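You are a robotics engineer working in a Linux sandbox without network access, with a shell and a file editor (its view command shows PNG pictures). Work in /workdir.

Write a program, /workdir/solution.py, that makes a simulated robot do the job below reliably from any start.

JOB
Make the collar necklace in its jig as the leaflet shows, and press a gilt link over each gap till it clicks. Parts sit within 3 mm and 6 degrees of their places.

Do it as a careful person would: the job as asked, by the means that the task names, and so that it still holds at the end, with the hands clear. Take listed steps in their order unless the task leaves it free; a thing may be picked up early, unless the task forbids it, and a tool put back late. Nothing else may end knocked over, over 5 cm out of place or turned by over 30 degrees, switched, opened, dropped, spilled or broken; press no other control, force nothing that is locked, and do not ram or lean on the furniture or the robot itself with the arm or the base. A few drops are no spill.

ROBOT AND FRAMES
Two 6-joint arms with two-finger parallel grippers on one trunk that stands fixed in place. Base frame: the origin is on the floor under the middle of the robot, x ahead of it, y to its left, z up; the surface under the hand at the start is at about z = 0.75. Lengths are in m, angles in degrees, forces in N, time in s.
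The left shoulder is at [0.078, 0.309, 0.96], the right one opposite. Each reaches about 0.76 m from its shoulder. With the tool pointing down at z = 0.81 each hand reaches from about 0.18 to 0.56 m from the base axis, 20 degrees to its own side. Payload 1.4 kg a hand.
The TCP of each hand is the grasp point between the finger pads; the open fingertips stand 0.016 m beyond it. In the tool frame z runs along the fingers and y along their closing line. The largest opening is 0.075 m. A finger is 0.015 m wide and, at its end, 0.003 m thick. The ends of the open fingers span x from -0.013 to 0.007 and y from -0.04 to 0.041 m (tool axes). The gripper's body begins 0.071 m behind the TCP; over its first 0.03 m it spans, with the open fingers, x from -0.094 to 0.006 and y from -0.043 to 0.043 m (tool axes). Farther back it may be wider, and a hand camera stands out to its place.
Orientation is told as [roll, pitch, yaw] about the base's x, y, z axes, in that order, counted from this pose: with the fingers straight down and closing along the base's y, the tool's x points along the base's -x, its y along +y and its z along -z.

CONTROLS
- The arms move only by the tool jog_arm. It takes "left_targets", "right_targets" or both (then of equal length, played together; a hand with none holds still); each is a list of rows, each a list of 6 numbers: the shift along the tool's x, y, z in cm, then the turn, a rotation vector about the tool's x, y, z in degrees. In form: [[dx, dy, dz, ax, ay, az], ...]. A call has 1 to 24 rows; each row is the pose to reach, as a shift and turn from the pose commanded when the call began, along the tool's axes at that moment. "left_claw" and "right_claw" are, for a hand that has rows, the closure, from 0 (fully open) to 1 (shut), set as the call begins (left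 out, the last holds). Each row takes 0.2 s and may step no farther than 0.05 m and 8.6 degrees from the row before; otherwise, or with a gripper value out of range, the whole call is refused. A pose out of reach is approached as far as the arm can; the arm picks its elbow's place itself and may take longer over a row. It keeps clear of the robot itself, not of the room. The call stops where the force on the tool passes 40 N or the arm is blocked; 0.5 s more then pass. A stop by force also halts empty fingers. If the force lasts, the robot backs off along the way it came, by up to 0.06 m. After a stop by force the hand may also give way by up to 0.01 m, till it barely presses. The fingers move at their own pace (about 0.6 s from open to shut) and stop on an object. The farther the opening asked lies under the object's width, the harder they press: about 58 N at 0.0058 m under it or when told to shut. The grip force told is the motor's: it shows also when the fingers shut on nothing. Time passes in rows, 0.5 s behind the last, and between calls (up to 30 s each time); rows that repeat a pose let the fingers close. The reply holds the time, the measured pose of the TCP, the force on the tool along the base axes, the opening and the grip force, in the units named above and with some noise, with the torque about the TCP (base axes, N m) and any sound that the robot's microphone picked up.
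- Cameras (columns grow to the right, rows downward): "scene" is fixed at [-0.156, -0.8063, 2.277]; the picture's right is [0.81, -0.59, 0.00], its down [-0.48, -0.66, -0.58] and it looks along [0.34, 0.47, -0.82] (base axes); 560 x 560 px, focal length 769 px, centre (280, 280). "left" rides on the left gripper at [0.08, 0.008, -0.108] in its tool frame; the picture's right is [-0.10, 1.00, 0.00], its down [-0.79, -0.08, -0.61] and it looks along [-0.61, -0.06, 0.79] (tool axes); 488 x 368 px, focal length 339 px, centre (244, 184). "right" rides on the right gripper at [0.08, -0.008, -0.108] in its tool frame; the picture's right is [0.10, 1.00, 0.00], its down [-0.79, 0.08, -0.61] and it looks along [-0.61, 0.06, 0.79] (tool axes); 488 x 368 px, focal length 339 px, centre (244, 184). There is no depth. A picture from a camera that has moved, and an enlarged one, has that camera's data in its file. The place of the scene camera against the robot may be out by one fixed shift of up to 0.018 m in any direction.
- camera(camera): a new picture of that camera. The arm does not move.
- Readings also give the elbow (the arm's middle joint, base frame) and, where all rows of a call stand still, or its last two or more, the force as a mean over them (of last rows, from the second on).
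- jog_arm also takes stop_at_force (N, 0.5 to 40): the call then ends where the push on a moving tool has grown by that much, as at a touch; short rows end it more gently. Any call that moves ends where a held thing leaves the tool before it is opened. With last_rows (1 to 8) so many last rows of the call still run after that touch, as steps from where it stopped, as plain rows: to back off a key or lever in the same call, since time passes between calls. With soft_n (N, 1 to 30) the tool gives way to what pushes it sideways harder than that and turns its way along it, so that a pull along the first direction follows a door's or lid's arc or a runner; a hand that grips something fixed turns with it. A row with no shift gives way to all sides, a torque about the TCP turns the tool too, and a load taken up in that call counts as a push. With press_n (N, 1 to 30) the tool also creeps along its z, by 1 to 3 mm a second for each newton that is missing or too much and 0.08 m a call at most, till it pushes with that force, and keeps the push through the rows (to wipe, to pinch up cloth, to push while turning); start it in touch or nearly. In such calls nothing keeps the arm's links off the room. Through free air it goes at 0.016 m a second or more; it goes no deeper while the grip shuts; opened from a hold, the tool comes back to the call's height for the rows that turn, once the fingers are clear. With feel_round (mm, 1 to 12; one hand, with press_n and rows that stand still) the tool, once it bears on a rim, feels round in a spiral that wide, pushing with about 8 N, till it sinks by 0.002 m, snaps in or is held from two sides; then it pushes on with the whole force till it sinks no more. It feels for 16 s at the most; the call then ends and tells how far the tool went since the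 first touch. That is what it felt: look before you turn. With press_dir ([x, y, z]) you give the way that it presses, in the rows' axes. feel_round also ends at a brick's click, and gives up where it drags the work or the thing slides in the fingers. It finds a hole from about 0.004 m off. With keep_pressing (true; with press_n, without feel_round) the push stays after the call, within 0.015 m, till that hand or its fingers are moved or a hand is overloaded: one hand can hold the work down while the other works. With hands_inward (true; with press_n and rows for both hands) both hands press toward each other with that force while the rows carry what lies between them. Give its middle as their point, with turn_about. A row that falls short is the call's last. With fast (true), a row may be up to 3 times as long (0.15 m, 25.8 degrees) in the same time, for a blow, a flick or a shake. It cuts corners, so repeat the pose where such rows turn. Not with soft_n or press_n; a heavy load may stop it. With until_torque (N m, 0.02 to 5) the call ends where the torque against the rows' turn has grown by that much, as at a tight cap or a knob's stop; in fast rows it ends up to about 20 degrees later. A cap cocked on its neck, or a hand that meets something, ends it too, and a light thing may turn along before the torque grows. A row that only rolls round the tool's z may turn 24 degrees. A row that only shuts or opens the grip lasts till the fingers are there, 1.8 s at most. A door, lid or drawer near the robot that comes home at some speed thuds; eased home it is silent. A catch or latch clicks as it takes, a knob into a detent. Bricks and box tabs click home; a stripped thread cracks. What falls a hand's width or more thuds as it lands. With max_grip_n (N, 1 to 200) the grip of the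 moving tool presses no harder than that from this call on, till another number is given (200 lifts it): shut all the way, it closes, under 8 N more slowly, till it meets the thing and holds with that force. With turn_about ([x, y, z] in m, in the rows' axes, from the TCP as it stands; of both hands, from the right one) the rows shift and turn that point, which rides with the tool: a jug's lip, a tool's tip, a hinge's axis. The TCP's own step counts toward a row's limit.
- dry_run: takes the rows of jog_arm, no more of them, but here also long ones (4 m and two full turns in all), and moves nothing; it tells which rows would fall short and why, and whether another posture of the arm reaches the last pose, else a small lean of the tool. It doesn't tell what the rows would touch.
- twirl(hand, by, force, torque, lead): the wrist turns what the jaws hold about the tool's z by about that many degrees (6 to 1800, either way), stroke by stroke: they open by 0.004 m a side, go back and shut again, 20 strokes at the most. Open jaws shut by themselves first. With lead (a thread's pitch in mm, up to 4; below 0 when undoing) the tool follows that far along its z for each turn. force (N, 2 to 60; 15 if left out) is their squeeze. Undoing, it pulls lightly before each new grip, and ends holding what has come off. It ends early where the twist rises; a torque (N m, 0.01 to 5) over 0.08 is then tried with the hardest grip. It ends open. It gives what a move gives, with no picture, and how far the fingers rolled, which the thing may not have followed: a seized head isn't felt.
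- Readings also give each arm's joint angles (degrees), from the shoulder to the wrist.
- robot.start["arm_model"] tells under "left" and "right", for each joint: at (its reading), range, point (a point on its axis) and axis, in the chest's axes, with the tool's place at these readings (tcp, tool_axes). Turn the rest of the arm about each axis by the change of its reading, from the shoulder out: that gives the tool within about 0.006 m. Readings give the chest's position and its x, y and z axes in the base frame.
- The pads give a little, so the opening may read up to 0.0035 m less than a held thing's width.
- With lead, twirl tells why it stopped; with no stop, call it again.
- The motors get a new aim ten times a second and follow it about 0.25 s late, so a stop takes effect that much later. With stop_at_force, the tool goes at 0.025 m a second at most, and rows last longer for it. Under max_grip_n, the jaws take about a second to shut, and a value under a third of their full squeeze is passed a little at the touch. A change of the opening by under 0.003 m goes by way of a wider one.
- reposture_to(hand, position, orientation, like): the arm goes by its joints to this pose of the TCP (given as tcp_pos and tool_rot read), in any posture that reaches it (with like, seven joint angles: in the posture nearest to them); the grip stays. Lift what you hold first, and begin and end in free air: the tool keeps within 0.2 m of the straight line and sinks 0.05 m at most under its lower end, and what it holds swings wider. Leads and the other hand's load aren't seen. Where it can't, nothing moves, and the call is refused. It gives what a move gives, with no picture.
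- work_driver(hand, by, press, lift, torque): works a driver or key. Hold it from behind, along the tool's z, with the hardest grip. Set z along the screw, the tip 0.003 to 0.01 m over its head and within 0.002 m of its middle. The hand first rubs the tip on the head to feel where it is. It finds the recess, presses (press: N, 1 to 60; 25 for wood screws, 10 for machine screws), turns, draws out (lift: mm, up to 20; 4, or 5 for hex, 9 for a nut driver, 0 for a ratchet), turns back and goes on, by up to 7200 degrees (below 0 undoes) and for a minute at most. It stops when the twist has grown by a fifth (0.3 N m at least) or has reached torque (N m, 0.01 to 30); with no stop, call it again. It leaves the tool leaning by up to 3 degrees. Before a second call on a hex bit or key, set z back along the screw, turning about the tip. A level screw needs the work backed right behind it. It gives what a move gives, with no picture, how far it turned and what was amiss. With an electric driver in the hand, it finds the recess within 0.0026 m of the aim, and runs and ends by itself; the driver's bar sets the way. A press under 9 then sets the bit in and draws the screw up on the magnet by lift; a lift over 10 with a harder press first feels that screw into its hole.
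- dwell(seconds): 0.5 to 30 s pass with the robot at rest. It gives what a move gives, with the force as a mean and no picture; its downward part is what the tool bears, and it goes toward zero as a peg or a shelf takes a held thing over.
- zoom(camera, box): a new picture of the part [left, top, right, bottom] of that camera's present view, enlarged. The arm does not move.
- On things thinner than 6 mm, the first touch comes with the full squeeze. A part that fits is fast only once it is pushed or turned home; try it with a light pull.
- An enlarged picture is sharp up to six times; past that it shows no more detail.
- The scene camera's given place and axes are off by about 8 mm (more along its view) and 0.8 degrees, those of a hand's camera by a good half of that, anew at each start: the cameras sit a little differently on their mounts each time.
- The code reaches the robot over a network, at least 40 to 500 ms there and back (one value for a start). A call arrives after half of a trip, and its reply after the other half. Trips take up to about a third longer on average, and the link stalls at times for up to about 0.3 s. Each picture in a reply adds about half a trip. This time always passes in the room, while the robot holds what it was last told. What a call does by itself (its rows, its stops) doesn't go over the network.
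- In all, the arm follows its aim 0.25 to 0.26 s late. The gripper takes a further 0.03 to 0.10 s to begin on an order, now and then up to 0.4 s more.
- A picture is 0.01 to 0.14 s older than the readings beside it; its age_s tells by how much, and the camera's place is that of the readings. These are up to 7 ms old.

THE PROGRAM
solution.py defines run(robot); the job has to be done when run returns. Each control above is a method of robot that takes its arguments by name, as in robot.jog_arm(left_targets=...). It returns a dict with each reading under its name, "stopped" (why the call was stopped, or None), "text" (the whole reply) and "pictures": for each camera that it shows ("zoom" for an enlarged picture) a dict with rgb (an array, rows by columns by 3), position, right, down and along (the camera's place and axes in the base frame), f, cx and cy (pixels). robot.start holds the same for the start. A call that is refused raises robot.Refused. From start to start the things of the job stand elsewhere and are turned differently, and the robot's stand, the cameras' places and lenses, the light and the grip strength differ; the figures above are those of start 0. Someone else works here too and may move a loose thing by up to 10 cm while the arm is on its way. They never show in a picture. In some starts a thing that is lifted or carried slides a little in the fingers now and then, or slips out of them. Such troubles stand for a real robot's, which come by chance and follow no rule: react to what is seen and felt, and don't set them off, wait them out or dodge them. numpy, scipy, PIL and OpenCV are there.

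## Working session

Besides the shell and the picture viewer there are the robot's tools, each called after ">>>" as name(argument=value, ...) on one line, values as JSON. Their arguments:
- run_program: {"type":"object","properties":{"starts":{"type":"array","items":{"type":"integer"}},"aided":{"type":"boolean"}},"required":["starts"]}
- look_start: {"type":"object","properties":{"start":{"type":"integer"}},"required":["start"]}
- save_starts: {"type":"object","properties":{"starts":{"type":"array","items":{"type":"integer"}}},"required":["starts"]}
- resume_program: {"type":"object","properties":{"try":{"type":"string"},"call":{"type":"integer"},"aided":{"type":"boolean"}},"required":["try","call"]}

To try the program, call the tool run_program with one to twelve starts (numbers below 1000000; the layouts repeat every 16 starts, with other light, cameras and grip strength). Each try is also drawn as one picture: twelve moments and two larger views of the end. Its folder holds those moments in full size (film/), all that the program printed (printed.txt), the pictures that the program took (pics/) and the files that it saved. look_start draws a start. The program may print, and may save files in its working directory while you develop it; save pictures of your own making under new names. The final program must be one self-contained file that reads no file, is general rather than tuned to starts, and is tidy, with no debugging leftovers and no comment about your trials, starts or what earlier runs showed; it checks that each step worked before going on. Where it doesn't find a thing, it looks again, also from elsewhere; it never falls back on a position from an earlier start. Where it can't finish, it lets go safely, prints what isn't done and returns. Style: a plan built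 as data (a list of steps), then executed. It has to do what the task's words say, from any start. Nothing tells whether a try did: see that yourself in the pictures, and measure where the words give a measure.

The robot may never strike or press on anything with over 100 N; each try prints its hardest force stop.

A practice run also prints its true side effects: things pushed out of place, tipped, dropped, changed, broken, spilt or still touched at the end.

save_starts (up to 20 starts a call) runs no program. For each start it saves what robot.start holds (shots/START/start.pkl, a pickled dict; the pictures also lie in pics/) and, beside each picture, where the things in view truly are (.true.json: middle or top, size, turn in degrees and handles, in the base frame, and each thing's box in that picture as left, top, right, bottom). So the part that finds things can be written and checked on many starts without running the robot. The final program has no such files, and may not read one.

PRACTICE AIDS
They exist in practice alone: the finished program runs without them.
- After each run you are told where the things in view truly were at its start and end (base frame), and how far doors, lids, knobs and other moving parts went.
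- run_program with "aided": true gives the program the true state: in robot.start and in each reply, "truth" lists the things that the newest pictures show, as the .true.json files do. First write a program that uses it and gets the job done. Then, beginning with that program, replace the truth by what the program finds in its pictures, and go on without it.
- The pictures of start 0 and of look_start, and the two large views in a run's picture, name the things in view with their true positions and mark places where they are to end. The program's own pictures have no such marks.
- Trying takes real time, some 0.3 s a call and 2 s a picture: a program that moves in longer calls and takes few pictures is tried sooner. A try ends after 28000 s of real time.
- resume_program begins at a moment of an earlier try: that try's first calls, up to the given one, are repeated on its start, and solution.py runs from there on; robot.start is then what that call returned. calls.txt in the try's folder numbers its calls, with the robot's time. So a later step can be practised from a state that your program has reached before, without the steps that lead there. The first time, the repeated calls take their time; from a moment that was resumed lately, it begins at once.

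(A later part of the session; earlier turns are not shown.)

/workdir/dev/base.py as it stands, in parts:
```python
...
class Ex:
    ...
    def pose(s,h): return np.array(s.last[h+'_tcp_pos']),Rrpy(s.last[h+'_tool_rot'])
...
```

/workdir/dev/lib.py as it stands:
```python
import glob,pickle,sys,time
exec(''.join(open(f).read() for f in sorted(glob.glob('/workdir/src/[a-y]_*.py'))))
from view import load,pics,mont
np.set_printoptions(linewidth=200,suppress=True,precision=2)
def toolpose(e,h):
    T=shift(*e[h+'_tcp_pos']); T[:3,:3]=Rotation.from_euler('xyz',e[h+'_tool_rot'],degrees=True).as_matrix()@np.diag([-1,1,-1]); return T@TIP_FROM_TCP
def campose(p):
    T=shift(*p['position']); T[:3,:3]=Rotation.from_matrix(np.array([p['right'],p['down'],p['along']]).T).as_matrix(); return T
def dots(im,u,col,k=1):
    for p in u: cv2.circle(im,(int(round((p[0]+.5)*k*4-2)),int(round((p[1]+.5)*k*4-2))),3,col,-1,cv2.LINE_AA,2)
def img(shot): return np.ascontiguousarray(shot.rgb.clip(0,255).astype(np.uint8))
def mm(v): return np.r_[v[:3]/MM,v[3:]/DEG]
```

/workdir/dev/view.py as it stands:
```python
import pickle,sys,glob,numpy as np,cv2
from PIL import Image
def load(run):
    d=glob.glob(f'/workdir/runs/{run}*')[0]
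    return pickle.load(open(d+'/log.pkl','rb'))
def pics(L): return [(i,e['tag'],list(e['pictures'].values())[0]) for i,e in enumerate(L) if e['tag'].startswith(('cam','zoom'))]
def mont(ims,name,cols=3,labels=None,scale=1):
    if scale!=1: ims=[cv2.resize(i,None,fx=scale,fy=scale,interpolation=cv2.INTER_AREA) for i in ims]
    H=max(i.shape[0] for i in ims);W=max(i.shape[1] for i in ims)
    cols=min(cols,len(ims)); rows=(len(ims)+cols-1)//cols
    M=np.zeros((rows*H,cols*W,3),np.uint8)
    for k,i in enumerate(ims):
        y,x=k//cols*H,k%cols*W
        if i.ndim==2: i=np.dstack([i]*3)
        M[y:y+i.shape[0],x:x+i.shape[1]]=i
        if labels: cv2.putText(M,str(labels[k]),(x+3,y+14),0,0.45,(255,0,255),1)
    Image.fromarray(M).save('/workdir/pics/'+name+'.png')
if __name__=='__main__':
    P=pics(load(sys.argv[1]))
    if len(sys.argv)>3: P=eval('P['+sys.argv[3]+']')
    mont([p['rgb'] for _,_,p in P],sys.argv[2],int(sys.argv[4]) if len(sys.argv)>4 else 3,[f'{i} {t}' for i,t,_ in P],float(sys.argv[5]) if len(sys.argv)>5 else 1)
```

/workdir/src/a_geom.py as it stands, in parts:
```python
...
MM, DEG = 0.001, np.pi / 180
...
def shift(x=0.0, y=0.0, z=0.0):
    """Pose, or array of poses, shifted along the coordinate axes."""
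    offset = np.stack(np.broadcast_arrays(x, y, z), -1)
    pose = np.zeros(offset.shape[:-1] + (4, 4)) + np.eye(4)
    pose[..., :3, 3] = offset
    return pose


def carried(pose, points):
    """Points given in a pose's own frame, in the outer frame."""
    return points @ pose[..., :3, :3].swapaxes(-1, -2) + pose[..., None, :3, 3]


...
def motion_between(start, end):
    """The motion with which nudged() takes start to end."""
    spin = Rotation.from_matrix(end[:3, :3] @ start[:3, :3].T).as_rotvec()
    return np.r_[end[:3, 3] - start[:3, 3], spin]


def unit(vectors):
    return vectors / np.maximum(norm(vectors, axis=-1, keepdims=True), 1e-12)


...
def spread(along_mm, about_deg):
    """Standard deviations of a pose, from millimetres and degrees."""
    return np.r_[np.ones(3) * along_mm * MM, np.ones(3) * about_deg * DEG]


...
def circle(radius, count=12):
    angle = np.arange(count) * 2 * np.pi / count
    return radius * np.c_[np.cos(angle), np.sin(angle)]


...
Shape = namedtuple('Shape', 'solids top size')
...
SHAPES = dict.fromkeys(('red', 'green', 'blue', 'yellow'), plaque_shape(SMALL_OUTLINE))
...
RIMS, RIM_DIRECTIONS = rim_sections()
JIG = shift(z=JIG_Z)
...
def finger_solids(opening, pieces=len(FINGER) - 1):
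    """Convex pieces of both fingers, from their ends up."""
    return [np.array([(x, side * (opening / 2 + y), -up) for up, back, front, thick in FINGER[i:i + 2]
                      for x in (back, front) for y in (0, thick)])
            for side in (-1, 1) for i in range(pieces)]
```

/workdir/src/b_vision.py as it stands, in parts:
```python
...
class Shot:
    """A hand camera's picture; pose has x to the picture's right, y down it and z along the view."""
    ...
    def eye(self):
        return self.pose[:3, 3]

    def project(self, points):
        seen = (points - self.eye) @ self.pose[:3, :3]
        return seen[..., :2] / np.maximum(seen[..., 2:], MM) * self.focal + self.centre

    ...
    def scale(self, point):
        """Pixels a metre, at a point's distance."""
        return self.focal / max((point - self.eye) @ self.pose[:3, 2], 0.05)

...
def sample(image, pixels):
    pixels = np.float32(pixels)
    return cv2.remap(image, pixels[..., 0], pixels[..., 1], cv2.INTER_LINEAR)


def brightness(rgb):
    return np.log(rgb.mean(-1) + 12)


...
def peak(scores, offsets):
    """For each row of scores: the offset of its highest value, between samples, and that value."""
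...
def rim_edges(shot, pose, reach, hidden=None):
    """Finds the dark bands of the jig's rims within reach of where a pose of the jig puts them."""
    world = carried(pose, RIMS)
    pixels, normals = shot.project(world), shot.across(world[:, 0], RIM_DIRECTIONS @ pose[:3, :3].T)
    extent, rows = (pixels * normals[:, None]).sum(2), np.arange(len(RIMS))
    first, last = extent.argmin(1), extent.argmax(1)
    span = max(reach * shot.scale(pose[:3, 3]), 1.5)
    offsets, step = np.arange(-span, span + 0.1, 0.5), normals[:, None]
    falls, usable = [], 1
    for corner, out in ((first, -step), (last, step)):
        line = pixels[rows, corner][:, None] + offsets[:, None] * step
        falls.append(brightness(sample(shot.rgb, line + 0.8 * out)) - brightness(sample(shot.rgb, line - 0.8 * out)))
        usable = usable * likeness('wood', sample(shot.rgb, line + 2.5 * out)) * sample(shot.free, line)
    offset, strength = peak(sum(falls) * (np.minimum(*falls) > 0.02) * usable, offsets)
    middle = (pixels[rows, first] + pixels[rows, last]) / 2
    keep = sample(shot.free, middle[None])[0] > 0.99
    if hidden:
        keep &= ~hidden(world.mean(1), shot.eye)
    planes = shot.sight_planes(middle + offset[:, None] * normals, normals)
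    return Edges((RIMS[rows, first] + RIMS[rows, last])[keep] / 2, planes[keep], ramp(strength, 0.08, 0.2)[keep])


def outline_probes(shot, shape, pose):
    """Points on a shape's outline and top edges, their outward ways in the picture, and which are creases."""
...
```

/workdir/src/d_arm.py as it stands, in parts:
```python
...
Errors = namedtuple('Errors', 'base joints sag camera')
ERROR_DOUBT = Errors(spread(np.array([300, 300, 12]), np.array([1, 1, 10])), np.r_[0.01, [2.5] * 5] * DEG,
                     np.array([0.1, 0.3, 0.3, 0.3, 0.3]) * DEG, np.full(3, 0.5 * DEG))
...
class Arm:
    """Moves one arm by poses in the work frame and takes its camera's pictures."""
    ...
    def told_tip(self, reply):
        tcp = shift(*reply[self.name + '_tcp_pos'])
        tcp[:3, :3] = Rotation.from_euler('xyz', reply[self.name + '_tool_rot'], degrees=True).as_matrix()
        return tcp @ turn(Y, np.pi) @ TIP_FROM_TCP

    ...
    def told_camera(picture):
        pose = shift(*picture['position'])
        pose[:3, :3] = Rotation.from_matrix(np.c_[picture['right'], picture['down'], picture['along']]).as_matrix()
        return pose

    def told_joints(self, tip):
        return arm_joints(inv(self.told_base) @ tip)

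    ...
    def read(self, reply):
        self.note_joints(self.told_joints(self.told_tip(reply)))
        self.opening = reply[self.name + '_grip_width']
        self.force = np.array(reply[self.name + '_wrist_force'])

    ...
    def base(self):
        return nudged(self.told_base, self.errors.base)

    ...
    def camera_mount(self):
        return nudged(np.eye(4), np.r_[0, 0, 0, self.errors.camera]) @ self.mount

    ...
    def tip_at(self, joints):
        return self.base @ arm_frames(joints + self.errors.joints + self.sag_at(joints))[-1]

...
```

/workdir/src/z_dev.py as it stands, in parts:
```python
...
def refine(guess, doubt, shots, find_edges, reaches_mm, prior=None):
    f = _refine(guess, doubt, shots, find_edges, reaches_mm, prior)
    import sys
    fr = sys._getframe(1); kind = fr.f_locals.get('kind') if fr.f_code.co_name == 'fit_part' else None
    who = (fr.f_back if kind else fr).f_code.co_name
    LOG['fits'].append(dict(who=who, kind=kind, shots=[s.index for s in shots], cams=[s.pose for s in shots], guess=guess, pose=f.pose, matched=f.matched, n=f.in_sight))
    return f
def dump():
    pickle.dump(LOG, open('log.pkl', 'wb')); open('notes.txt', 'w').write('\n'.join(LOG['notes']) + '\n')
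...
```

```bash
cd /workdir; cat runs/012_start17/notes.txt; grep -v '\]    \|lash' runs/012_start{18,23,30}/notes.txt -h
```

```text
[68/28] left J None [-450.89   52.7    -2.07   -0.05   -0.63   -0.26] [-0.   -0.14 -0.5   3.1   0.2   1.8 ] [ 0.06 -0.    0.79  0.98  0.01] [-0.05  0.24  0.05] [-3.6   0.56 10.85]
[68/28]    [-32. -11. 117.  51.   5.   6.] [ 0.57 -2.23 -0.53 -0.02  0.08 -0.21]
[68/28]    [-53.  61.  41.  73. -17.  89.] [-1.88  1.46 -1.97 -1.88 -0.34  0.06]
[68/28]    [ -28.   53.   57.   64.   20. -111.] [-0.56  0.67 -0.29 -0.89 -0.99  0.87]
[68/28]    [-72.  17.  88.  62. -30. -78.] [ 2.24 -0.51 -0.28 -0.25  0.04 -0.16]
[68/28]    [-16.  46.  51.  78.  32.  81.] [-0.15 -1.72  0.    0.22 -0.16 -0.06]
[68/28]    [-46.  25. 113.   6. -15. -74.] [1.2  0.12 0.6  0.28 0.14 0.14]
[68/28]    [-10.   7. 104.  46.  31.  91.] [-0.2  -1.6  -0.09  0.19 -0.17  0.22]
[68/28]    [-54.  57.  48.  68. -31. -90.] [-0.42  0.88  0.85 -0.31  0.11 -0.07]
[68/28]    [-40.  32.  94.  26.  10.  66.] [-0.29 -0.66  0.73  0.04  0.31 -0.16]
[68/28]    [-50.  21.  68.  76. -12.  15.] [ 0.72 -0.29 -2.25 -0.06 -0.22  0.08]
[68/28]    [-59. -15. 126.  32. -14. -72.] [ 1.72  0.69 -0.13  0.12  0.14 -0.07]
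[68/28] right J None [-465.46   48.13   -2.03    0.17   -0.55   -0.41] [-0.    0.79 -0.03  0.74 -0.11  1.66] [-0.01 -0.19  0.65  0.48  0.02] [-0.56 -0.   -0.64] [-11.04   2.62   6.93]
[68/28]    [ 32. -12. 117.  52.  -5.  -6.] [ 0.17  1.76 -0.77  0.08  0.12 -0.01]
[68/28]    [ 24.  62.  40.  80. -10.  26.] [-2.46 -0.66 -0.11 -0.22 -0.97 -0.19]
[68/28]    [ 70.  -7. 120.  48.  33. 108.] [ 0.85  0.09 -0.03  0.26  0.16  0.27]
[68/28]    [ 48.  41.  81.  56.  19. -98.] [-3.04  0.18 -1.4  -0.34 -1.51  0.07]
[68/28]    [ -8.   9. 101.  69. -35. -39.] [ 1.93 -0.2  -0.12  0.14 -0.05 -0.03]
[68/28]    [ 53.  46.  64.  74.  32. 104.] [ 0.25 -3.21  0.12  0.21  0.05  0.16]
[68/28]    [  17.   32.  100.   34.  -33. -103.] [-0.39 -0.21  1.26  0.38 -0.12  0.06]
[68/28]    [ 27.  33.  90.  47.  -5. 104.] [-0.41 -0.23  0.15 -0.08 -0.17  0.14]
[68/28]    [ 46.  26. 109.  19.  27.   5.] [ 0.9   0.18  0.77 -0.03  0.07 -0.11]
[68/28]    [  8. -23. 132.  38. -18. -67.] [ 0.14  0.42 -0.27  0.03  0.11 -0.29]
[68/28]    [ 21.  19. 122.   6. -16.  25.] [-0.02  0.52 -0.24 -0.08  0.18 -0.13]
[71/29] lash 40.37 0.11 [ 1.28 -0.79  0.35 -0.    0.    0.04] 125 155
[73/30] lash 40.68 0.06 [ 0.81 -0.29  0.77 -0.    0.    0.06] 125 156
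[75/31] lash 40.57 -0.05 [ 0.8  -0.35  0.73 -0.    0.    0.11] 127 156
[77/32] lash 40.5 -0.12 [ 0.86 -0.35  0.86 -0.    0.    0.1 ] 127 156
[79/33] lash 40.36 -0.13 [ 1.38 -1.01  0.48 -0.    0.    0.04] 128 156
[81/34] lash 40.3 -0.13 [ 1.21 -0.94  0.63 -0.    0.   -0.05] 127 156
[83/35] lash 40.05 -0.13 [ 1.5  -0.95  0.52 -0.    0.    0.01] 124 155
[85/36] lash 40.06 -0.12 [ 1.92 -0.64  0.23 -0.    0.    0.07] 124 155
[87/37] lash 40.23 -0.04 [ 0.85 -0.58  0.69 -0.    0.    0.04] 124 155
[89/38] lash 40.33 0.06 [ 1.22 -0.3   0.65 -0.    0.    0.06] 122 155
[91/39] lash 40.37 0.1 [ 0.99 -0.27  0.96 -0.    0.    0.06] 125 155
[127/56] lash -36.77 0.11 [-1.23 -1.08  0.44  0.    0.    0.2 ] 118 160
[129/57] lash -36.67 0.07 [-0.57 -0.45  0.31  0.    0.    0.3 ] 124 160
[131/58] lash -36.76 -0.01 [-0.5  -0.43  0.35  0.    0.    0.33] 120 160
[133/59] lash -36.94 -0.1 [-1.2  -0.7   0.5   0.    0.    0.26] 120 160
[135/60] lash -36.92 -0.08 [-1.28 -1.24  0.46  0.    0.    0.15] 126 160
[137/61] lash -36.98 -0.13 [-1.25 -1.15  0.51  0.    0.    0.19] 125 159
[139/62] lash -37.18 -0.13 [-1.15 -1.37  0.52  0.    0.    0.16] 122 156
[141/63] lash -37.13 -0.08 [-1.24 -1.17  0.61  0.    0.    0.18] 121 156
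[143/64] lash -36.87 0.13 [-1.11 -1.2   0.27  0.    0.    0.16] 120 156
[145/65] lash -36.89 0.09 [-0.98 -1.14  0.38  0.    0.    0.13] 122 156
[147/66] lash -36.87 0.09 [-0.85 -0.91  0.4   0.    0.    0.17] 122 156
[68/28] left J [ 0.36 -0.1   0.  ] [-361.02   99.      5.3     1.07    0.05    0.1 ] [ 0.   -0.41  1.15  0.06 -0.62  2.69] [ 0.03 -0.24  0.99  0.3  -0.01] [-0.    0.03  0.07] [-5.51  2.6   5.78]
[68/28] right J [ 0.36 -0.1   0.  ] [-366.05   98.88    1.44    0.15   -0.75    0.24] [ 0.    0.91  0.28 -0.45  1.8   1.7 ] [ 0.   -0.18  0.94  0.18  0.01] [ 0.01  0.29 -0.1 ] [-0.19  0.65 10.16]
[66/28] left J None [-510.16   52.96    5.38    0.16    0.13   -0.03] [-0.    0.06 -3.45  0.18 -0.48 -1.99] [0.03 0.54 1.08 0.49 0.05] [-0.35 -0.58  0.52] [ 0.02 -2.7   9.39]
[66/28] right J None [-507.55   48.85   -4.17    0.65   -2.07   -0.42] [-0.    1.22  0.45  2.09  0.01  1.49] [ 0.05 -0.16  0.65  0.99 -0.01] [-0.06 -0.12  0.86] [-1.83  6.23  6.62]
[65/28] left J None [-514.03   49.47    1.5    -0.49   -1.21   -0.39] [-0.    0.62 -0.74 -0.29 -1.48 -0.13] [ 0.06  0.06  0.71  1.97 -0.06] [-0.28  0.4  -0.66] [ 5.31 -2.69 -0.71]
[65/28] right J None [-504.39   42.84   -0.78   -0.31   -0.7     0.35] [ 0.    1.14 -2.12  3.19 -0.21  0.58] [-0.    0.14  0.57  0.4   0.01] [ 0.12 -0.58  0.52] [ 3.26 -1.98 -1.07]
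```

```bash
cd /workdir/dev; cat >> lib.py <<'E'
def getshot(L,i):
    p,tip,mount,op,bal,n=L['shots'][i]; p=dict(p); p['rgb']=cv2.imdecode(p['rgb'],1); s=Shot(p,tip,mount,op,bal); s.index=i; s.ncall=n; return s
def overlay(s,kind,pose,im=None,col=(0,255,255)):
    im=img(s) if im is None else im
    dots(im,s.project(outline_probes(s,SHAPES[kind],pose)[0]) if kind else s.project(carried(pose,RIMS.mean(1))),col); return im
E
cat > t4.py <<'E'
from lib import *
ims=[];lab=[]
for st in (17,18,23,30):
    L=load(f'012_start{st}')
    F=[f for f in L['fits'] if len(f['shots'])==3]
    for k in (0,3):
        print([(mm(motion_between(np.eye(4),f['pose']))[:3],round(f['matched']),f['n']) for f in F[k:k+3]])
        f=max(F[k:k+3],key=lambda f:f['matched']); s=getshot(L,f['shots'][0]); s.pose=f['cams'][0]
        im=img(s); P,_,_=outline_probes(s,Shape(finger_solids(s.opening),None,None),f['pose']); dots(im,s.project(P),(0,255,255)); ims.append(im[60:300]); 
    print(L['start']['pictures']['left']['f'],L['start']['pictures']['right']['f'])
mont(ims,'a',4,None,.9)
L=load('012_start17')
F=[f for f in L['fits'] if f['who']=='search_jig']
mont([overlay(getshot(L,f['shots'][0]),None,f['pose']) for f in F[:15]],'b',5,[(round(f['matched']),f['n']) for f in F],.6)
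E
python3 t4.py
```

```text
[(array([  3.6 ,  -0.56, -10.85]), 200, 210), (array([  3.6 ,  -0.56, -10.84]), 200, 210), (array([  3.59,  -0.56, -10.81]), 199, 210)]
[(array([11.04, -2.62, -6.93]), 191, 212), (array([11.03, -2.62, -6.9 ]), 191, 212), (array([11.02, -2.62, -6.87]), 191, 212)]
339.1 339.1
[(array([ 5.51, -2.6 , -5.78]), 192, 198), (array([ 5.5 , -2.6 , -5.77]), 192, 198), (array([ 5.5 , -2.6 , -5.75]), 192, 198)]
[(array([  0.19,  -0.65, -10.16]), 205, 212), (array([  0.19,  -0.65, -10.15]), 205, 212), (array([  0.19,  -0.65, -10.14]), 205, 212)]
339.1 339.1
[(array([-0.02,  2.7 , -9.39]), 199, 210), (array([-0.02,  2.7 , -9.37]), 199, 210), (array([-0.03,  2.69, -9.36]), 199, 210)]
[(array([ 1.83, -6.23, -6.62]), 199, 211), (array([ 1.82, -6.23, -6.61]), 199, 211), (array([ 1.82, -6.23, -6.59]), 199, 211)]
339.1 339.1
[(array([-5.31,  2.69,  0.71]), 198, 210), (array([-5.32,  2.69,  0.73]), 198, 210), (array([-5.32,  2.69,  0.75]), 198, 210)]
[(array([-3.26,  1.99,  1.07]), 206, 212), (array([-3.27,  1.99,  1.09]), 205, 212), (array([-3.27,  1.99,  1.1 ]), 205, 212)]
339.1 339.1
```

View /workdir/pics/a.png

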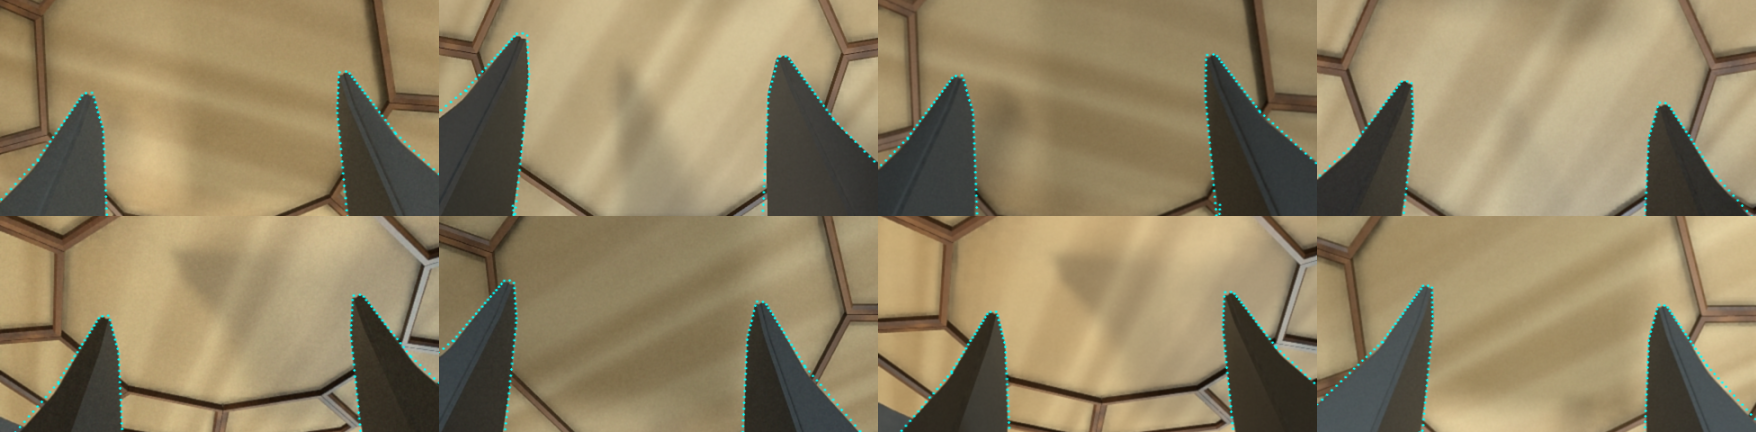

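View /workdir/pics/b.png

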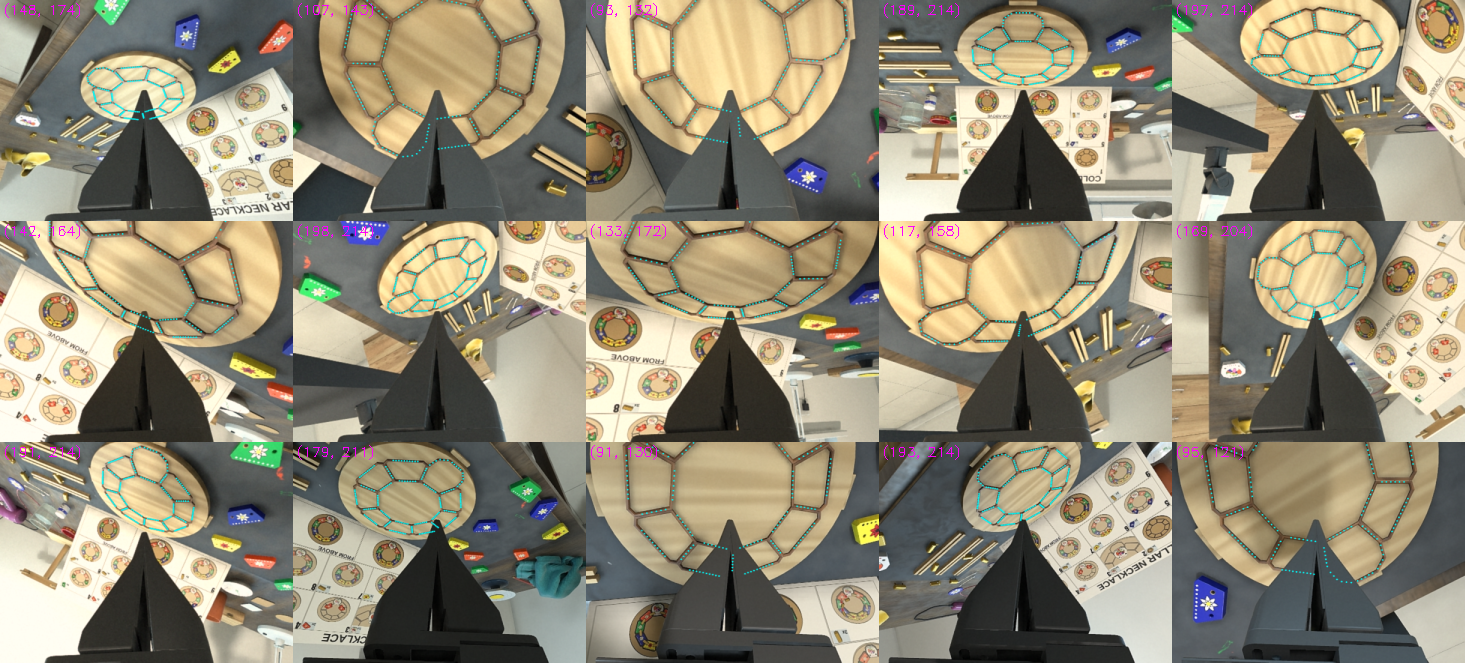

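```bash
cd /workdir/dev; cat > t5.py <<'E'
from lib import *
# rectified mean picture of the jig from near-vertical views
ims=[]
for st in (17,30):
    L=load(f'012_start{st}')
    for f in L['fits']:
        if f['who']=='search_jig':
            s=getshot(L,f['shots'][0]); v=s.eye-f['pose'][:3,3]
            if unit(v)[2]>.97 and norm(v)<.26:
                im=cv2.resize(img(s),None,fx=3,fy=3,interpolation=cv2.INTER_CUBIC)
                for k,c in enumerate(((255,0,0),(0,255,0),(0,0,255),(0,255,255))): dots(im,s.project(carried(f['pose'],RIMS[:,k])),c,3)
                ims.append(im[:700,200:1250])
mont(ims[:1]+ims[-1:],'a',2,None,.85)
E
python3 t5.py
```

```text
(no output)
```

View /workdir/pics/a.png

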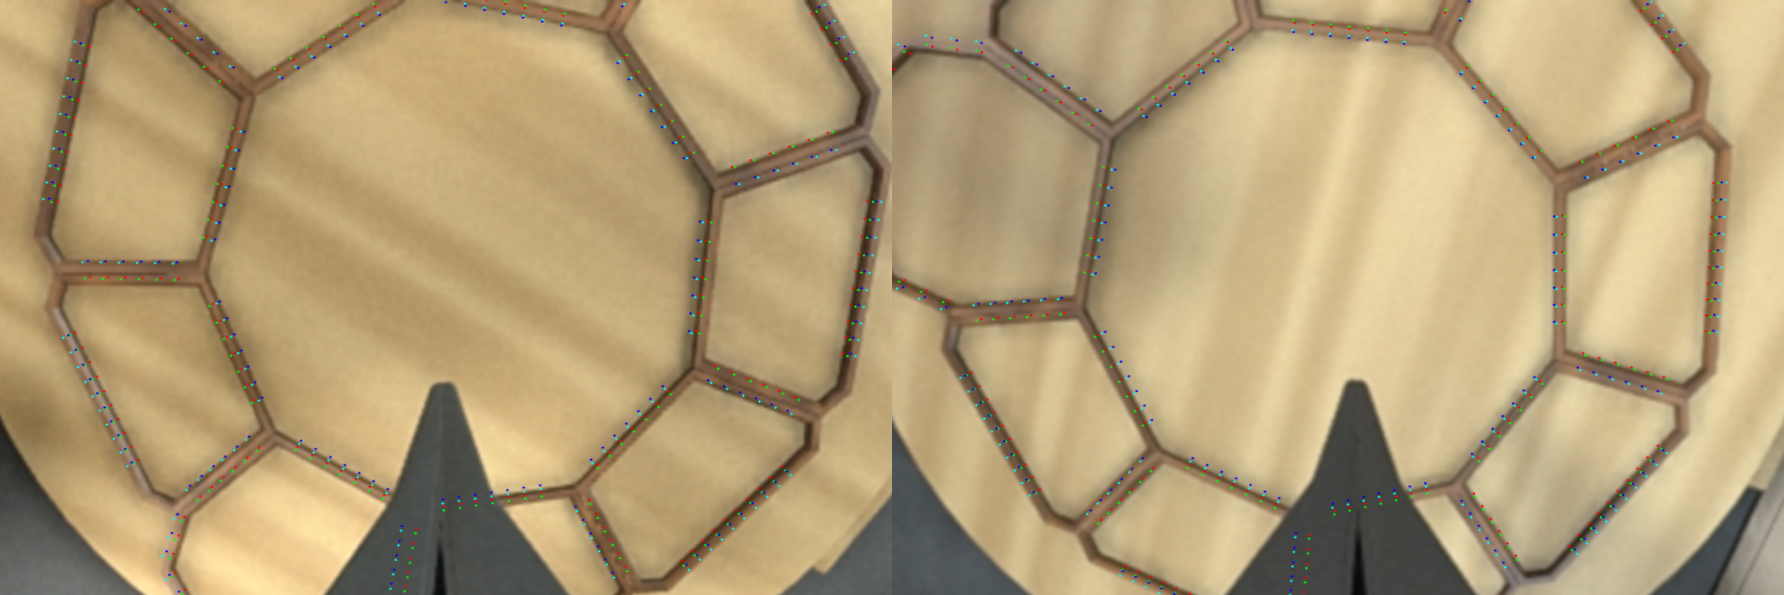

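```bash
cd /workdir/dev; cat > t6.py <<'E'
from lib import *
import lib
R0=RIMS.copy(); mid=R0.mean(1); out=unit(R0[:,2]-R0[:,0]); rad=norm(mid[:,:2],axis=1); dotr=(out[:,:2]*unit(mid[:,:2])).sum(1)
big=(mid[:,0]<-.09)&(abs(mid[:,1])<.036)
cls=np.where(norm(R0[:,2]-R0[:,0],axis=1)>.003,-1,np.where(rad<.065,0,np.where(~big,1,np.where(abs(out[:,1])>.9,2,np.where(abs(out[:,1])>.1,3,4)))))
V=[]
for st in (17,18,23,30):
    L=load(f'012_start{st}')
    F=[f for f in L['fits'] if f['who']=='search_jig']
    for name,S,mount,err in L['states']:
        for q,K in S:
            f=min(F,key=lambda f:norm(inv(f['cams'][0])@f['pose']-K)); s=getshot(L,f['shots'][0]); s.pose=inv(K)
            V.append(dict(st=st,name=name,q=q,s=s,mount=mount,err=err,pose=np.eye(4),start=L['start']))
g=np.array([-.8,0,0,0,0,0])*MM
def setg(g):
    RIMS[:]=R0
    for k in range(5): RIMS[cls==k]+=out[cls==k,None]*g[k]
    RIMS[cls==-1,:,2]*=1+g[5]/.0015
for it in range(3):
    setg(g); H=np.zeros((6,6)); b=np.zeros(6); rs=[]
    for v in V:
        s=v['s']; v['pose']=refine(v['pose'],spread(30,10),[s],rim_edges,(2,1.5,1.2)).pose; e=rim_edges(s,v['pose'],1.2*MM); P=carried(v['pose'],e.points)
        r=((s.eye-P)*e.planes).sum(1); sg=.25/s.scale(np.zeros(3)); w=e.support/(1+(r/sg/2)**2)**2/sg**2; A=np.c_[e.planes,np.cross(P,e.planes)]
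        i=norm(e.points[:,None]-RIMS.mean(1),axis=2).argmin(1); B=np.c_[(cls[i,None]==np.arange(5))*(out[i]*e.planes).sum(1)[:,None],(cls[i]==-1)*e.planes[:,2]]
        v['H']=A.T@(A*w[:,None]); B=B-A@np.linalg.solve(v['H'],A.T@(B*w[:,None])); H+=B.T@(B*w[:,None]); b+=B.T@(w*r); rs.append(np.median(abs(r[e.support>.5]))/sg*.25*1.48)
    H[1,1]+=1e14; g+=np.linalg.solve(H,b); print(g/MM,np.mean(rs))
for v in V: v['K']=inv(v['s'].pose)@v['pose']; del v['s']
pickle.dump(V,open('V.pkl','wb'))
E
python3 t6.py; cat > t7.py <<'E'
from lib import *
V=pickle.load(open('V.pkl','rb'))
EX=dict(s=[2],ct=[3]*3,bk=[.2]*6,ln=[2]*3)
for keys in eval(sys.argv[1]):
  print(keys)
  for (st,name),G in itertools.groupby(V,lambda v:(v['st'],v['name'])):
    G=list(G)
    class R: start=G[0]['start']
    a=Arm(R,name,1 if name=='left' else -1); a.mount=G[0]['mount']; doubt=np.concatenate(ERROR_DOUBT); n=len(doubt)
    Q=np.array([v['q'] for v in G]); K=np.array([v['K'] for v in G]); D=np.sign(np.diff(np.vstack([np.array([60*a.side,-8,108,76,0,0])*DEG,Q]),axis=0))
    W=[np.linalg.cholesky(inv(inv(v['H'])*4+np.diag(spread(.3,.05)**2))).T for v in G]
    def un(x):
        d={k:np.zeros(len(v)) for k,v in EX.items()};i=n
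        for k in keys: m=len(EX[k]); d[k]=x[i:i+m]*EX[k]; i+=m
        return d
    def res(x,raw=False):
        a.errors=Errors(*np.split(x[:n]*doubt,[6,12,17])); d=un(x); K2=K.copy(); K2[:,:3,3]*=1+d['s']/100
        M=[motion_between(JIG,j) for j in a.tip_at(Q+D*d['bk']*DEG)@shift(*d['ct']*MM)@a.camera_mount@K2]
        return np.array([mm(m) for m in M]) if raw else np.r_[np.concatenate([w@m for w,m in zip(W,M)]),x]
    r=least_squares(res,np.r_[np.concatenate(G[0]['err'])/doubt,np.zeros(sum(len(EX[k]) for k in keys))],max_nfev=8)
    sd=res(r.x,True).std(0); print(st,name[0],round(r.cost),sd,a.errors.base[3:5]/DEG,a.errors.sag[1:4]/DEG,*[un(r.x)[k] for k in keys])
E
python3 t7.py "[['s'],['s','ct'],['s','ct','bk']]"
```

```text
[-0.8  -0.   -0.16 -0.16 -0.09 -0.16] 0.22500415262273818
[-0.8  -0.   -0.24 -0.21 -0.11 -0.27] 0.21995854085803845
[-0.8  -0.   -0.29 -0.24 -0.12 -0.34] 0.21689458540874282
['s']
17 l 206 [0.5  0.37 0.47 0.09 0.12 0.41] [ 0.23 -0.38] [-0.03  0.23  0.41] [-1.35]
17 r 106 [0.5  0.53 0.44 0.26 0.25 0.16] [ 0.01 -0.73] [-0.03  0.42  0.99] [-1.56]
18 l 85 [0.44 0.35 0.46 0.13 0.32 0.24] [ 0.25 -1.15] [-0.11  0.28  0.6 ] [-1.39]
18 r 138 [0.61 0.36 0.25 0.31 0.3  0.26] [ 0.28 -1.25] [0.   0.65 1.23] [-1.37]
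23 l 98 [0.48 0.45 0.42 0.16 0.15 0.27] [ 0.01 -0.19] [0.23 0.32 0.66] [-1.25]
23 r 315 [0.57 0.9  0.33 0.93 0.33 0.33] [ 0.34 -1.45] [-0.21  0.27  0.7 ] [-1.19]
30 l 63 [0.54 0.34 0.55 0.23 0.19 0.1 ] [ 0.01 -0.56] [-0.08  0.3   0.72] [-1.27]
30 r 53 [0.33 0.46 0.33 0.34 0.08 0.1 ] [-0.14 -0.81] [0.14 0.3  0.62] [-0.93]
['s', 'ct']
17 l 202 [0.49 0.36 0.44 0.1  0.12 0.41] [ 0.23 -0.37] [-0.01  0.23  0.24] [-1.04] [ 0.27  0.06 -1.71]
17 r 101 [0.47 0.47 0.43 0.27 0.24 0.15] [-0.   -0.74] [-0.04  0.35  0.72] [-1.32] [-0.08 -0.04 -2.07]
18 l 80 [0.42 0.33 0.46 0.13 0.29 0.23] [ 0.28 -1.12] [-0.09  0.21  0.34] [-1.27] [-0.08 -0.79 -1.85]
18 r 133 [0.57 0.32 0.24 0.29 0.31 0.26] [ 0.33 -1.32] [-0.    0.54  1.01] [-1.29] [-0.27 -0.31 -1.91]
23 l 96 [0.42 0.49 0.37 0.16 0.14 0.26] [ 0.01 -0.19] [0.23 0.32 0.65] [-1.08] [ 0.3  -0.73 -0.69]
23 r 291 [0.48 0.75 0.3  0.91 0.27 0.33] [ 0.29 -1.44] [-0.14  0.5   1.28] [-0.73] [ 1.56 -0.41  1.96]
30 l 52 [0.44 0.37 0.45 0.21 0.18 0.09] [ 0.03 -0.56] [-0.06  0.28  0.46] [-0.82] [ 0.32  0.36 -3.04]
30 r 49 [0.27 0.41 0.32 0.33 0.08 0.1 ] [-0.12 -0.82] [0.19 0.25 0.43] [-0.71] [ 0.12 -0.18 -1.67]
['s', 'ct', 'bk']
17 l 103 [0.38 0.49 0.34 0.14 0.17 0.24] [-0.11 -0.58] [ 0.09  0.13 -0.18] [-0.44] [ 0.67  0.06 -6.81] [-0.2   0.    0.05 -0.05 -0.18 -0.26]
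17 r 87 [0.32 0.5  0.31 0.26 0.27 0.14] [-0.07 -0.66] [-0.08  0.37  0.43] [-1.31] [-0.08 -0.1  -2.15] [-0.05 -0.02  0.03  0.01 -0.06 -0.04]
18 l 76 [0.39 0.36 0.46 0.13 0.26 0.22] [ 0.27 -1.17] [-0.11  0.2   0.37] [-1.3] [-0.07 -0.83 -1.83] [0.   0.02 0.03 0.04 0.01 0.05]
18 r 126 [0.47 0.37 0.23 0.27 0.32 0.26] [ 0.34 -1.33] [-0.04  0.64  0.93] [-1.23] [-0.24 -0.44 -2.37] [-0.   -0.07 -0.07  0.03 -0.01 -0.08]
23 l 89 [0.41 0.5  0.34 0.16 0.15 0.24] [-0.01 -0.25] [0.23 0.26 0.54] [-1.2] [ 0.15 -0.73 -0.85] [-0.02 -0.01  0.01  0.02 -0.04  0.07]
23 r 260 [0.53 0.79 0.42 0.9  0.24 0.28] [ 0.3  -1.47] [-0.17  0.45  0.81] [-0.82] [ 1.3  -0.46  1.16] [-0.09  0.03  0.06  0.03 -0.14 -0.14]
30 l 40 [0.42 0.27 0.36 0.2  0.17 0.07] [-0.04 -0.63] [0.08 0.19 0.31] [-0.86] [ 0.32  0.42 -3.57] [-0.05 -0.03  0.01 -0.01 -0.06  0.03]
30 r 48 [0.26 0.41 0.31 0.33 0.07 0.1 ] [-0.09 -0.85] [0.18 0.27 0.42] [-0.76] [ 0.06 -0.12 -1.59] [-0.   -0.02 -0.02  0.01 -0.02  0.01]
```

```bash
cd /workdir/dev; python3 - <<'E'
from lib import *
L=load('012_start23')
class R: start=L['start']
A={h:Arm(R,h,s) for h,s in(('left',1),('right',-1))}
for i in range(14,28):
    p=L['shots'][i][0]; n=L['shots'][i][-1]; h=L['calls'][n-1][1]['camera']; a=A[h]; r=L['calls'][n-2][2]
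    q0=a.told_joints(a.told_tip(r)); q1=a.told_joints(a.told_camera(p)@inv(a.told_mount))
    print(i,len(L['calls'][n-2][1][h+'_targets']),r['clock'],(q1-q0)/DEG,p.get('age_s'),(q0/DEG).round(),r['stopped'])
E
sed -i 's/^    sd=res.*$/&\n    if len(sys.argv)>2 and (st,name) in((17,"left"),(23,"right")): print(np.c_[(Q\/DEG).round(),res(r.x,True),(r.fun[:len(Q)*6].reshape(-1,6)**2).sum(1)])/' t7.py; python3 t7.py "[['s']]" 1 | grep -v '^[13][08]'
```

```text
14 15 67.8 [ 0.01  0.03  0.   -0.03 -0.01  0.04] 0.04 [ 33. -12. 117.  52.  -5.  -6.] None
15 15 72.2 [-0.02  0.08 -0.13  0.1  -0.03  0.  ] 0.03 [ 43.  64.  37.  78.  19. -89.] None
16 8 80.7 [-0.03  0.12 -0.2   0.15  0.03  0.01] 0.03 [ 18.  54.  46.  77. -19. 111.] None
17 5 88.5 [-0.    0.02 -0.12  0.12 -0.    0.02] 0.026 [  -2.   23.   80.   64.  -31. -110.] None
18 3 93.7 [ 0.    0.02 -0.08  0.09 -0.04  0.09] 0.021 [  38.   56.   58.   59.   14. -110.] None
19 3 95.4 [-0.01  0.06 -0.15  0.13 -0.05  0.06] 0.03 [  38.   56.   58.   59.   14. -110.] None
20 3 97.0 [-0.01 -0.02  0.    0.02 -0.01  0.02] 0.039 [  38.   56.   58.   59.   14. -110.] None
21 24 104.3 [-0.08  0.04 -0.13  0.08 -0.07 -0.1 ] 0.041 [62. 20. 83. 70. 30. 78.] None
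22 10 107.8 [ 0.03  0.07 -0.16  0.19  0.03  0.04] 0.036 [ 16.  37.  92.  25. -26.   4.] None
23 10 111.2 [ 0.02  0.06 -0.14  0.18  0.04  0.01] 0.045 [ 34.  24. 115.   7.  16.  72.] None
24 21 116.8 [ 0.05 -0.02 -0.08  0.02  0.04  0.15] 0.031 [ 18.  64.  36.  77. -31. -84.] None
25 11 120.4 [-0.03  0.1  -0.14  0.12 -0.03  0.06] 0.02 [ 38.  29.  72.  66.  12. -18.] None
26 15 124.9 [-0.02  0.13 -0.22  0.15 -0.01  0.03] 0.033 [42. 53. 57. 67. 30. 89.] None
27 19 130.2 [ 0.01  0.01 -0.08  0.11  0.04  0.02] 0.032 [  8. -11. 123.  36. -18. -68.] None
['s']
17 l 206 [0.5  0.37 0.47 0.09 0.12 0.41] [ 0.23 -0.38] [-0.03  0.23  0.41] [-1.35]
[[ -32.    -11.    117.     51.      5.      6.     -1.05    0.23   -0.4     0.05    0.1    -0.17   13.1 ]
 [ -53.     61.     41.     73.    -17.     89.     -0.67   -0.08   -0.87    0.1    -0.17   -0.95  178.61]
 [ -28.     53.     57.     64.     20.   -111.      0.04   -0.54   -0.22   -0.07   -0.01    0.9   151.5 ]
 [ -72.     17.     88.     62.    -30.    -78.     -0.32   -0.22    0.31   -0.1     0.03   -0.15    3.49]
 [ -16.     46.     51.     78.     32.     81.      0.6    -0.19    0.79    0.17    0.08    0.     13.82]
 [ -46.     25.    113.      6.    -15.    -74.      0.32    0.19    0.32    0.06   -0.08    0.18    7.04]
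 [ -10.      7.    104.     46.     31.     91.      0.34    0.78    0.63    0.17   -0.11    0.13    7.4 ]
 [ -54.     57.     48.     68.    -31.    -90.     -0.2    -0.12   -0.      0.06    0.01    0.05    1.28]
 [ -40.     32.     94.     26.     10.     66.      0.      0.06    0.5    -0.11    0.26   -0.16   16.25]
 [ -50.     21.     68.     76.    -12.     15.      0.21    0.68   -0.28    0.1    -0.11    0.09    7.58]
 [ -59.    -15.    126.     32.    -14.    -72.      0.62    0.12    0.13    0.03   -0.05    0.06    3.67]]
17 r 106 [0.5  0.53 0.44 0.26 0.25 0.16] [ 0.01 -0.73] [-0.03  0.42  0.99] [-1.56]
23 l 98 [0.48 0.45 0.42 0.16 0.15 0.27] [ 0.01 -0.19] [0.23 0.32 0.66] [-1.25]
23 r 315 [0.57 0.9  0.33 0.93 0.33 0.33] [ 0.34 -1.45] [-0.21  0.27  0.7 ] [-1.19]
[[  33.    -12.    117.     52.     -5.     -5.     -0.51    0.27   -0.13   -0.      0.04   -0.08    4.33]
 [  43.     64.     37.     78.     19.    -89.     -1.19    2.55    0.05   -2.95   -0.98    0.99  475.5 ]
 [  18.     54.     46.     77.    -19.    111.      0.63    0.7    -0.3    -1.5     0.44   -0.15   56.15]
 [  -2.     23.     80.     64.    -31.   -110.     -0.36   -0.81    0.43   -0.02   -0.15   -0.13    7.6 ]
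 [  62.     20.     83.     70.     30.     78.      0.22    0.14   -0.13    0.11    0.11   -0.1     5.97]
 [  16.     37.     91.     25.    -26.      4.      0.13   -0.04   -0.04    0.12   -0.09   -0.32   17.08]
 [  34.     24.    115.      7.     16.     72.      0.98   -0.72   -0.26   -0.04   -0.09    0.02   11.27]
 [  18.     64.     36.     77.    -31.    -84.      0.59   -0.21    0.4     0.17    0.12   -0.13   17.94]
 [  38.     29.     72.     66.     12.    -17.     -0.14   -0.59   -0.49    0.01   -0.12   -0.19   11.1 ]
 [  42.     53.     56.     67.     30.     89.      0.16   -0.4     0.46   -0.      0.02   -0.09    5.3 ]
 [   8.    -11.    123.     36.    -18.    -68.     -0.05   -0.39    0.46   -0.03   -0.04   -0.09    2.6 ]]
```

```bash
cd /workdir/dev; cat > t8.py <<'E'
from lib import *
V=pickle.load(open('V.pkl','rb'))
L=load('012_start17'); F=[f for f in L['fits'] if f['who']=='search_jig']
mid=RIMS.mean(1); out=unit(RIMS[:,2]-RIMS[:,0]); inner=(norm(mid[:,:2],axis=1)<.065)&(norm(RIMS[:,2]-RIMS[:,0],axis=1)<.003); RIMS[inner]-=out[inner,None]*.0008
ims=[]
for k in (1,2):
    s=getshot(L,F[k]['shots'][0]); s.pose=inv(V[k]['K'])
    e=rim_edges(s,np.eye(4),3*MM); r=((s.eye-e.points)*e.planes).sum(1)
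    im=cv2.resize(img(s),None,fx=2,fy=2,interpolation=cv2.INTER_CUBIC)
    for P,N,x,w in zip(e.points,e.planes,r,e.support):
        a,b=(s.project(np.array([P,P+N*x*10]))*2+.5).astype(int); cv2.line(im,tuple(a),tuple(b),(0,0,255) if w>.5 else (255,0,0)); cv2.circle(im,tuple(a),1,(0,255,255))
    ims.append(im[:560,100:900])
mont(ims,'a',2)
E
python3 t8.py
```

```text
(no output)
```

View /workdir/pics/a.png

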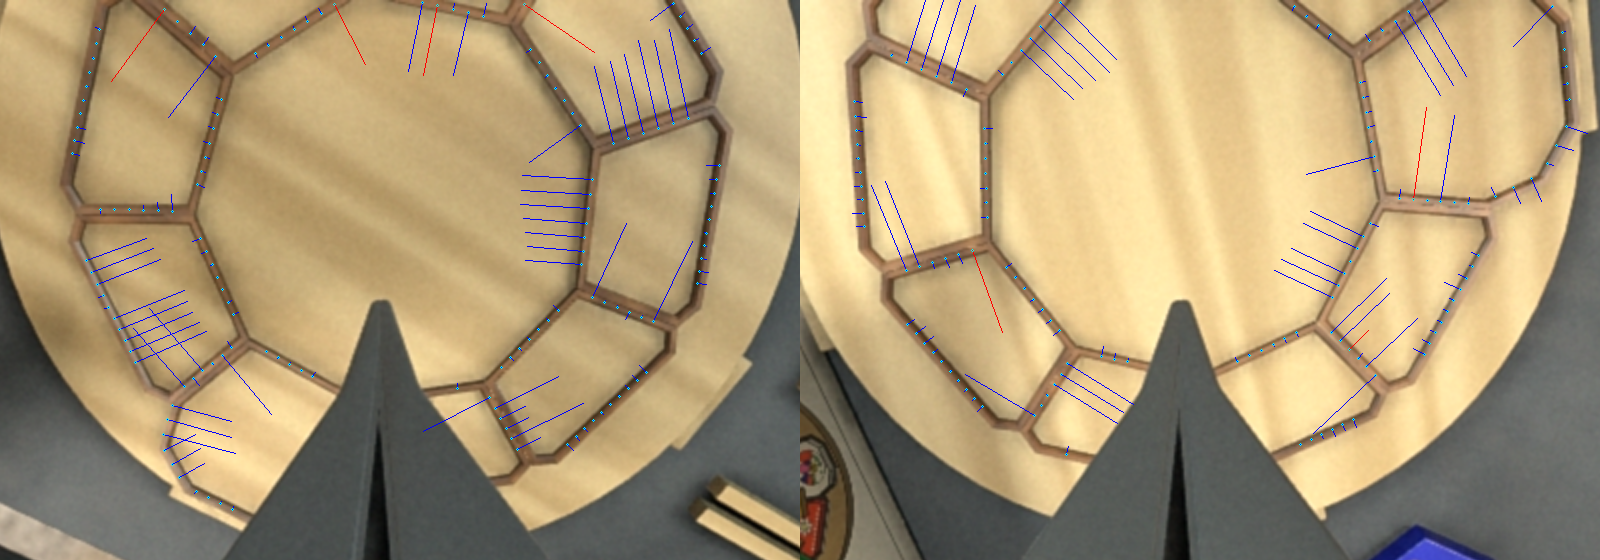

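```bash
cd /workdir/dev; python3 - <<'E'
s=open('../src/b_vision.py').read()
s=s.replace("""    span = max(reach * shot.scale(pose[:3, 3]), 1.5)
    offsets, step = np.arange(-span, span + 0.1, 0.5), normals[:, None]
    falls, usable = [], 1
    for corner, out in ((first, -step), (last, step)):""","""    scale = shot.scale(pose[:3, 3])
    span, side = max(reach * scale, 2), max(0.7 * MM * scale, 0.8)
    offsets, step = np.arange(-span, span + 0.1, 0.5), normals[:, None]
    falls, usable = [], 1
    for corner, out in ((first, -side * step), (last, side * step)):""")
s=s.replace("brightness(sample(shot.rgb, line + 0.8 * out)) - brightness(sample(shot.rgb, line - 0.8 * out)))","(brightness(sample(shot.rgb, line + out)) - brightness(sample(shot.rgb, line - out))).clip(0))")
s=s.replace("peak(sum(falls) * (np.minimum(*falls) > 0.02) * usable, offsets)","peak(2 * np.sqrt(falls[0] * falls[1]) * usable, offsets)")
open('../src/b_vision.py','w').write(s)
s=open('t6.py').read()
s=s.replace("g=np.array([-.8,0,0,0,0,0])*MM","g=np.array([-.6,0,0,0,0,0])*MM; dw=[.25*MM,.5*MM]; hh=1")
s=s.replace("    RIMS[cls==-1,:,2]*=1+g[5]/.0015","    RIMS[...,2]*=hh; RIMS[:]+=out[:,None]*np.array([-1,-1,1,1])[:,None]*np.where(cls==-1,dw[1],dw[0])[:,None,None]")
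s=s.replace("(2,1.5,1.2)","(4,3,2,1.5,1.2)")
s=s.replace("for v in V: v['K']","""import lib
ramp0=lib.ramp
lib.ramp=lambda v,a,b: v if (a,b)==(.08,.2) else ramp0(v,a,b)
for hh in (.85,1,1.15,1.3):
  R=[]
  for d in (-.25,0,.125,.25,.375,.5,.75):
    dw=[d*MM,d*MM]; setg(g); A=[[],[]]
    for v in V[::2]:
        e=rim_edges(v['s'],v['pose'],1.2*MM); i=norm(e.points[:,None]-RIMS.mean(1),axis=2).argmin(1); A[0]+=list(e.support[cls[i]>=0]); A[1]+=list(e.support[cls[i]<0])
    R.append([np.mean(a)*100 for a in A])
  print(hh,*np.array(R).T)
for v in V: v['K']""")
open('t6.py','w').write(s)
E
python3 t6.py; python3 t7.py "[['s'],['s','ct']]"
```

```text
[-0.66 -0.   -0.28 -0.24 -0.16 -0.09] 0.15374455239773388
[-0.67 -0.   -0.35 -0.29 -0.21 -0.18] 0.14427642278862843
[-0.68 -0.   -0.37 -0.3  -0.22 -0.27] 0.1442109414753406
0.85 [79.43 82.24 83.52 84.12 83.67 81.88 74.37] [53.97 61.21 64.15 67.67 72.51 76.58 80.68]
1 [78.18 81.15 81.82 81.44 79.74 76.72 67.12] [58.97 63.49 66.12 69.94 73.72 76.19 77.37]
1.15 [76.05 78.36 78.17 76.6  73.84 69.86 58.82] [60.95 64.15 66.81 69.68 71.79 72.92 71.62]
1.3 [73.1  74.   72.63 70.09 66.43 61.68 49.96] [61.13 63.53 65.49 66.9  67.73 67.68 64.42]
['s']
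17 l 40 [0.5  0.34 0.42 0.1  0.08 0.07] [ 0.29 -0.33] [-0.03  0.18  0.43] [-1.3]
17 r 49 [0.39 0.47 0.41 0.09 0.09 0.08] [-0.09 -0.66] [-0.05  0.34  0.78] [-1.48]
18 l 33 [0.41 0.32 0.38 0.1  0.12 0.08] [ 0.51 -1.1 ] [-0.08  0.15  0.44] [-1.46]
18 r 38 [0.42 0.37 0.27 0.11 0.08 0.07] [ 0.09 -0.97] [-0.02  0.61  0.64] [-1.23]
23 l 47 [0.52 0.37 0.38 0.12 0.09 0.11] [0.44 0.01] [0.09 0.26 0.32] [-1.28]
23 r 26 [0.29 0.34 0.23 0.09 0.07 0.06] [ 0.16 -1.3 ] [-0.12  0.19  0.52] [-1.13]
30 l 43 [0.58 0.4  0.43 0.09 0.11 0.06] [ 0.16 -0.37] [-0.08  0.2   0.62] [-1.27]
30 r 25 [0.33 0.35 0.18 0.11 0.09 0.05] [-0.22 -0.67] [0.09 0.21 0.54] [-0.95]
['s', 'ct']
17 l 35 [0.48 0.29 0.36 0.09 0.08 0.07] [ 0.28 -0.33] [-0.    0.22  0.43] [-0.92] [ 0.63  0.15 -0.98]
17 r 46 [0.4  0.42 0.38 0.09 0.08 0.08] [-0.08 -0.68] [-0.04  0.38  0.81] [-1.1] [ 0.54 -0.09 -0.89]
18 l 30 [0.39 0.25 0.34 0.09 0.13 0.08] [ 0.58 -1.06] [-0.03  0.17  0.34] [-1.13] [ 0.52 -0.4  -1.26]
18 r 34 [0.4  0.31 0.22 0.11 0.08 0.07] [ 0.08 -0.94] [-0.11  0.66  0.5 ] [-0.65] [ 0.69 -0.08 -1.97]
23 l 42 [0.41 0.44 0.31 0.12 0.09 0.11] [ 0.41 -0.02] [0.1  0.31 0.46] [-1.] [ 0.69 -0.28 -0.33]
23 r 23 [0.28 0.24 0.22 0.09 0.06 0.06] [ 0.15 -1.31] [-0.1   0.26  0.6 ] [-0.82] [ 0.62 -0.13 -0.23]
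30 l 32 [0.43 0.35 0.35 0.08 0.12 0.06] [ 0.14 -0.4 ] [-0.04  0.24  0.66] [-0.76] [ 0.9   0.35 -1.54]
30 r 23 [0.26 0.32 0.2  0.11 0.09 0.05] [-0.2  -0.69] [0.15 0.24 0.56] [-0.68] [ 0.48 -0.23 -0.63]
```

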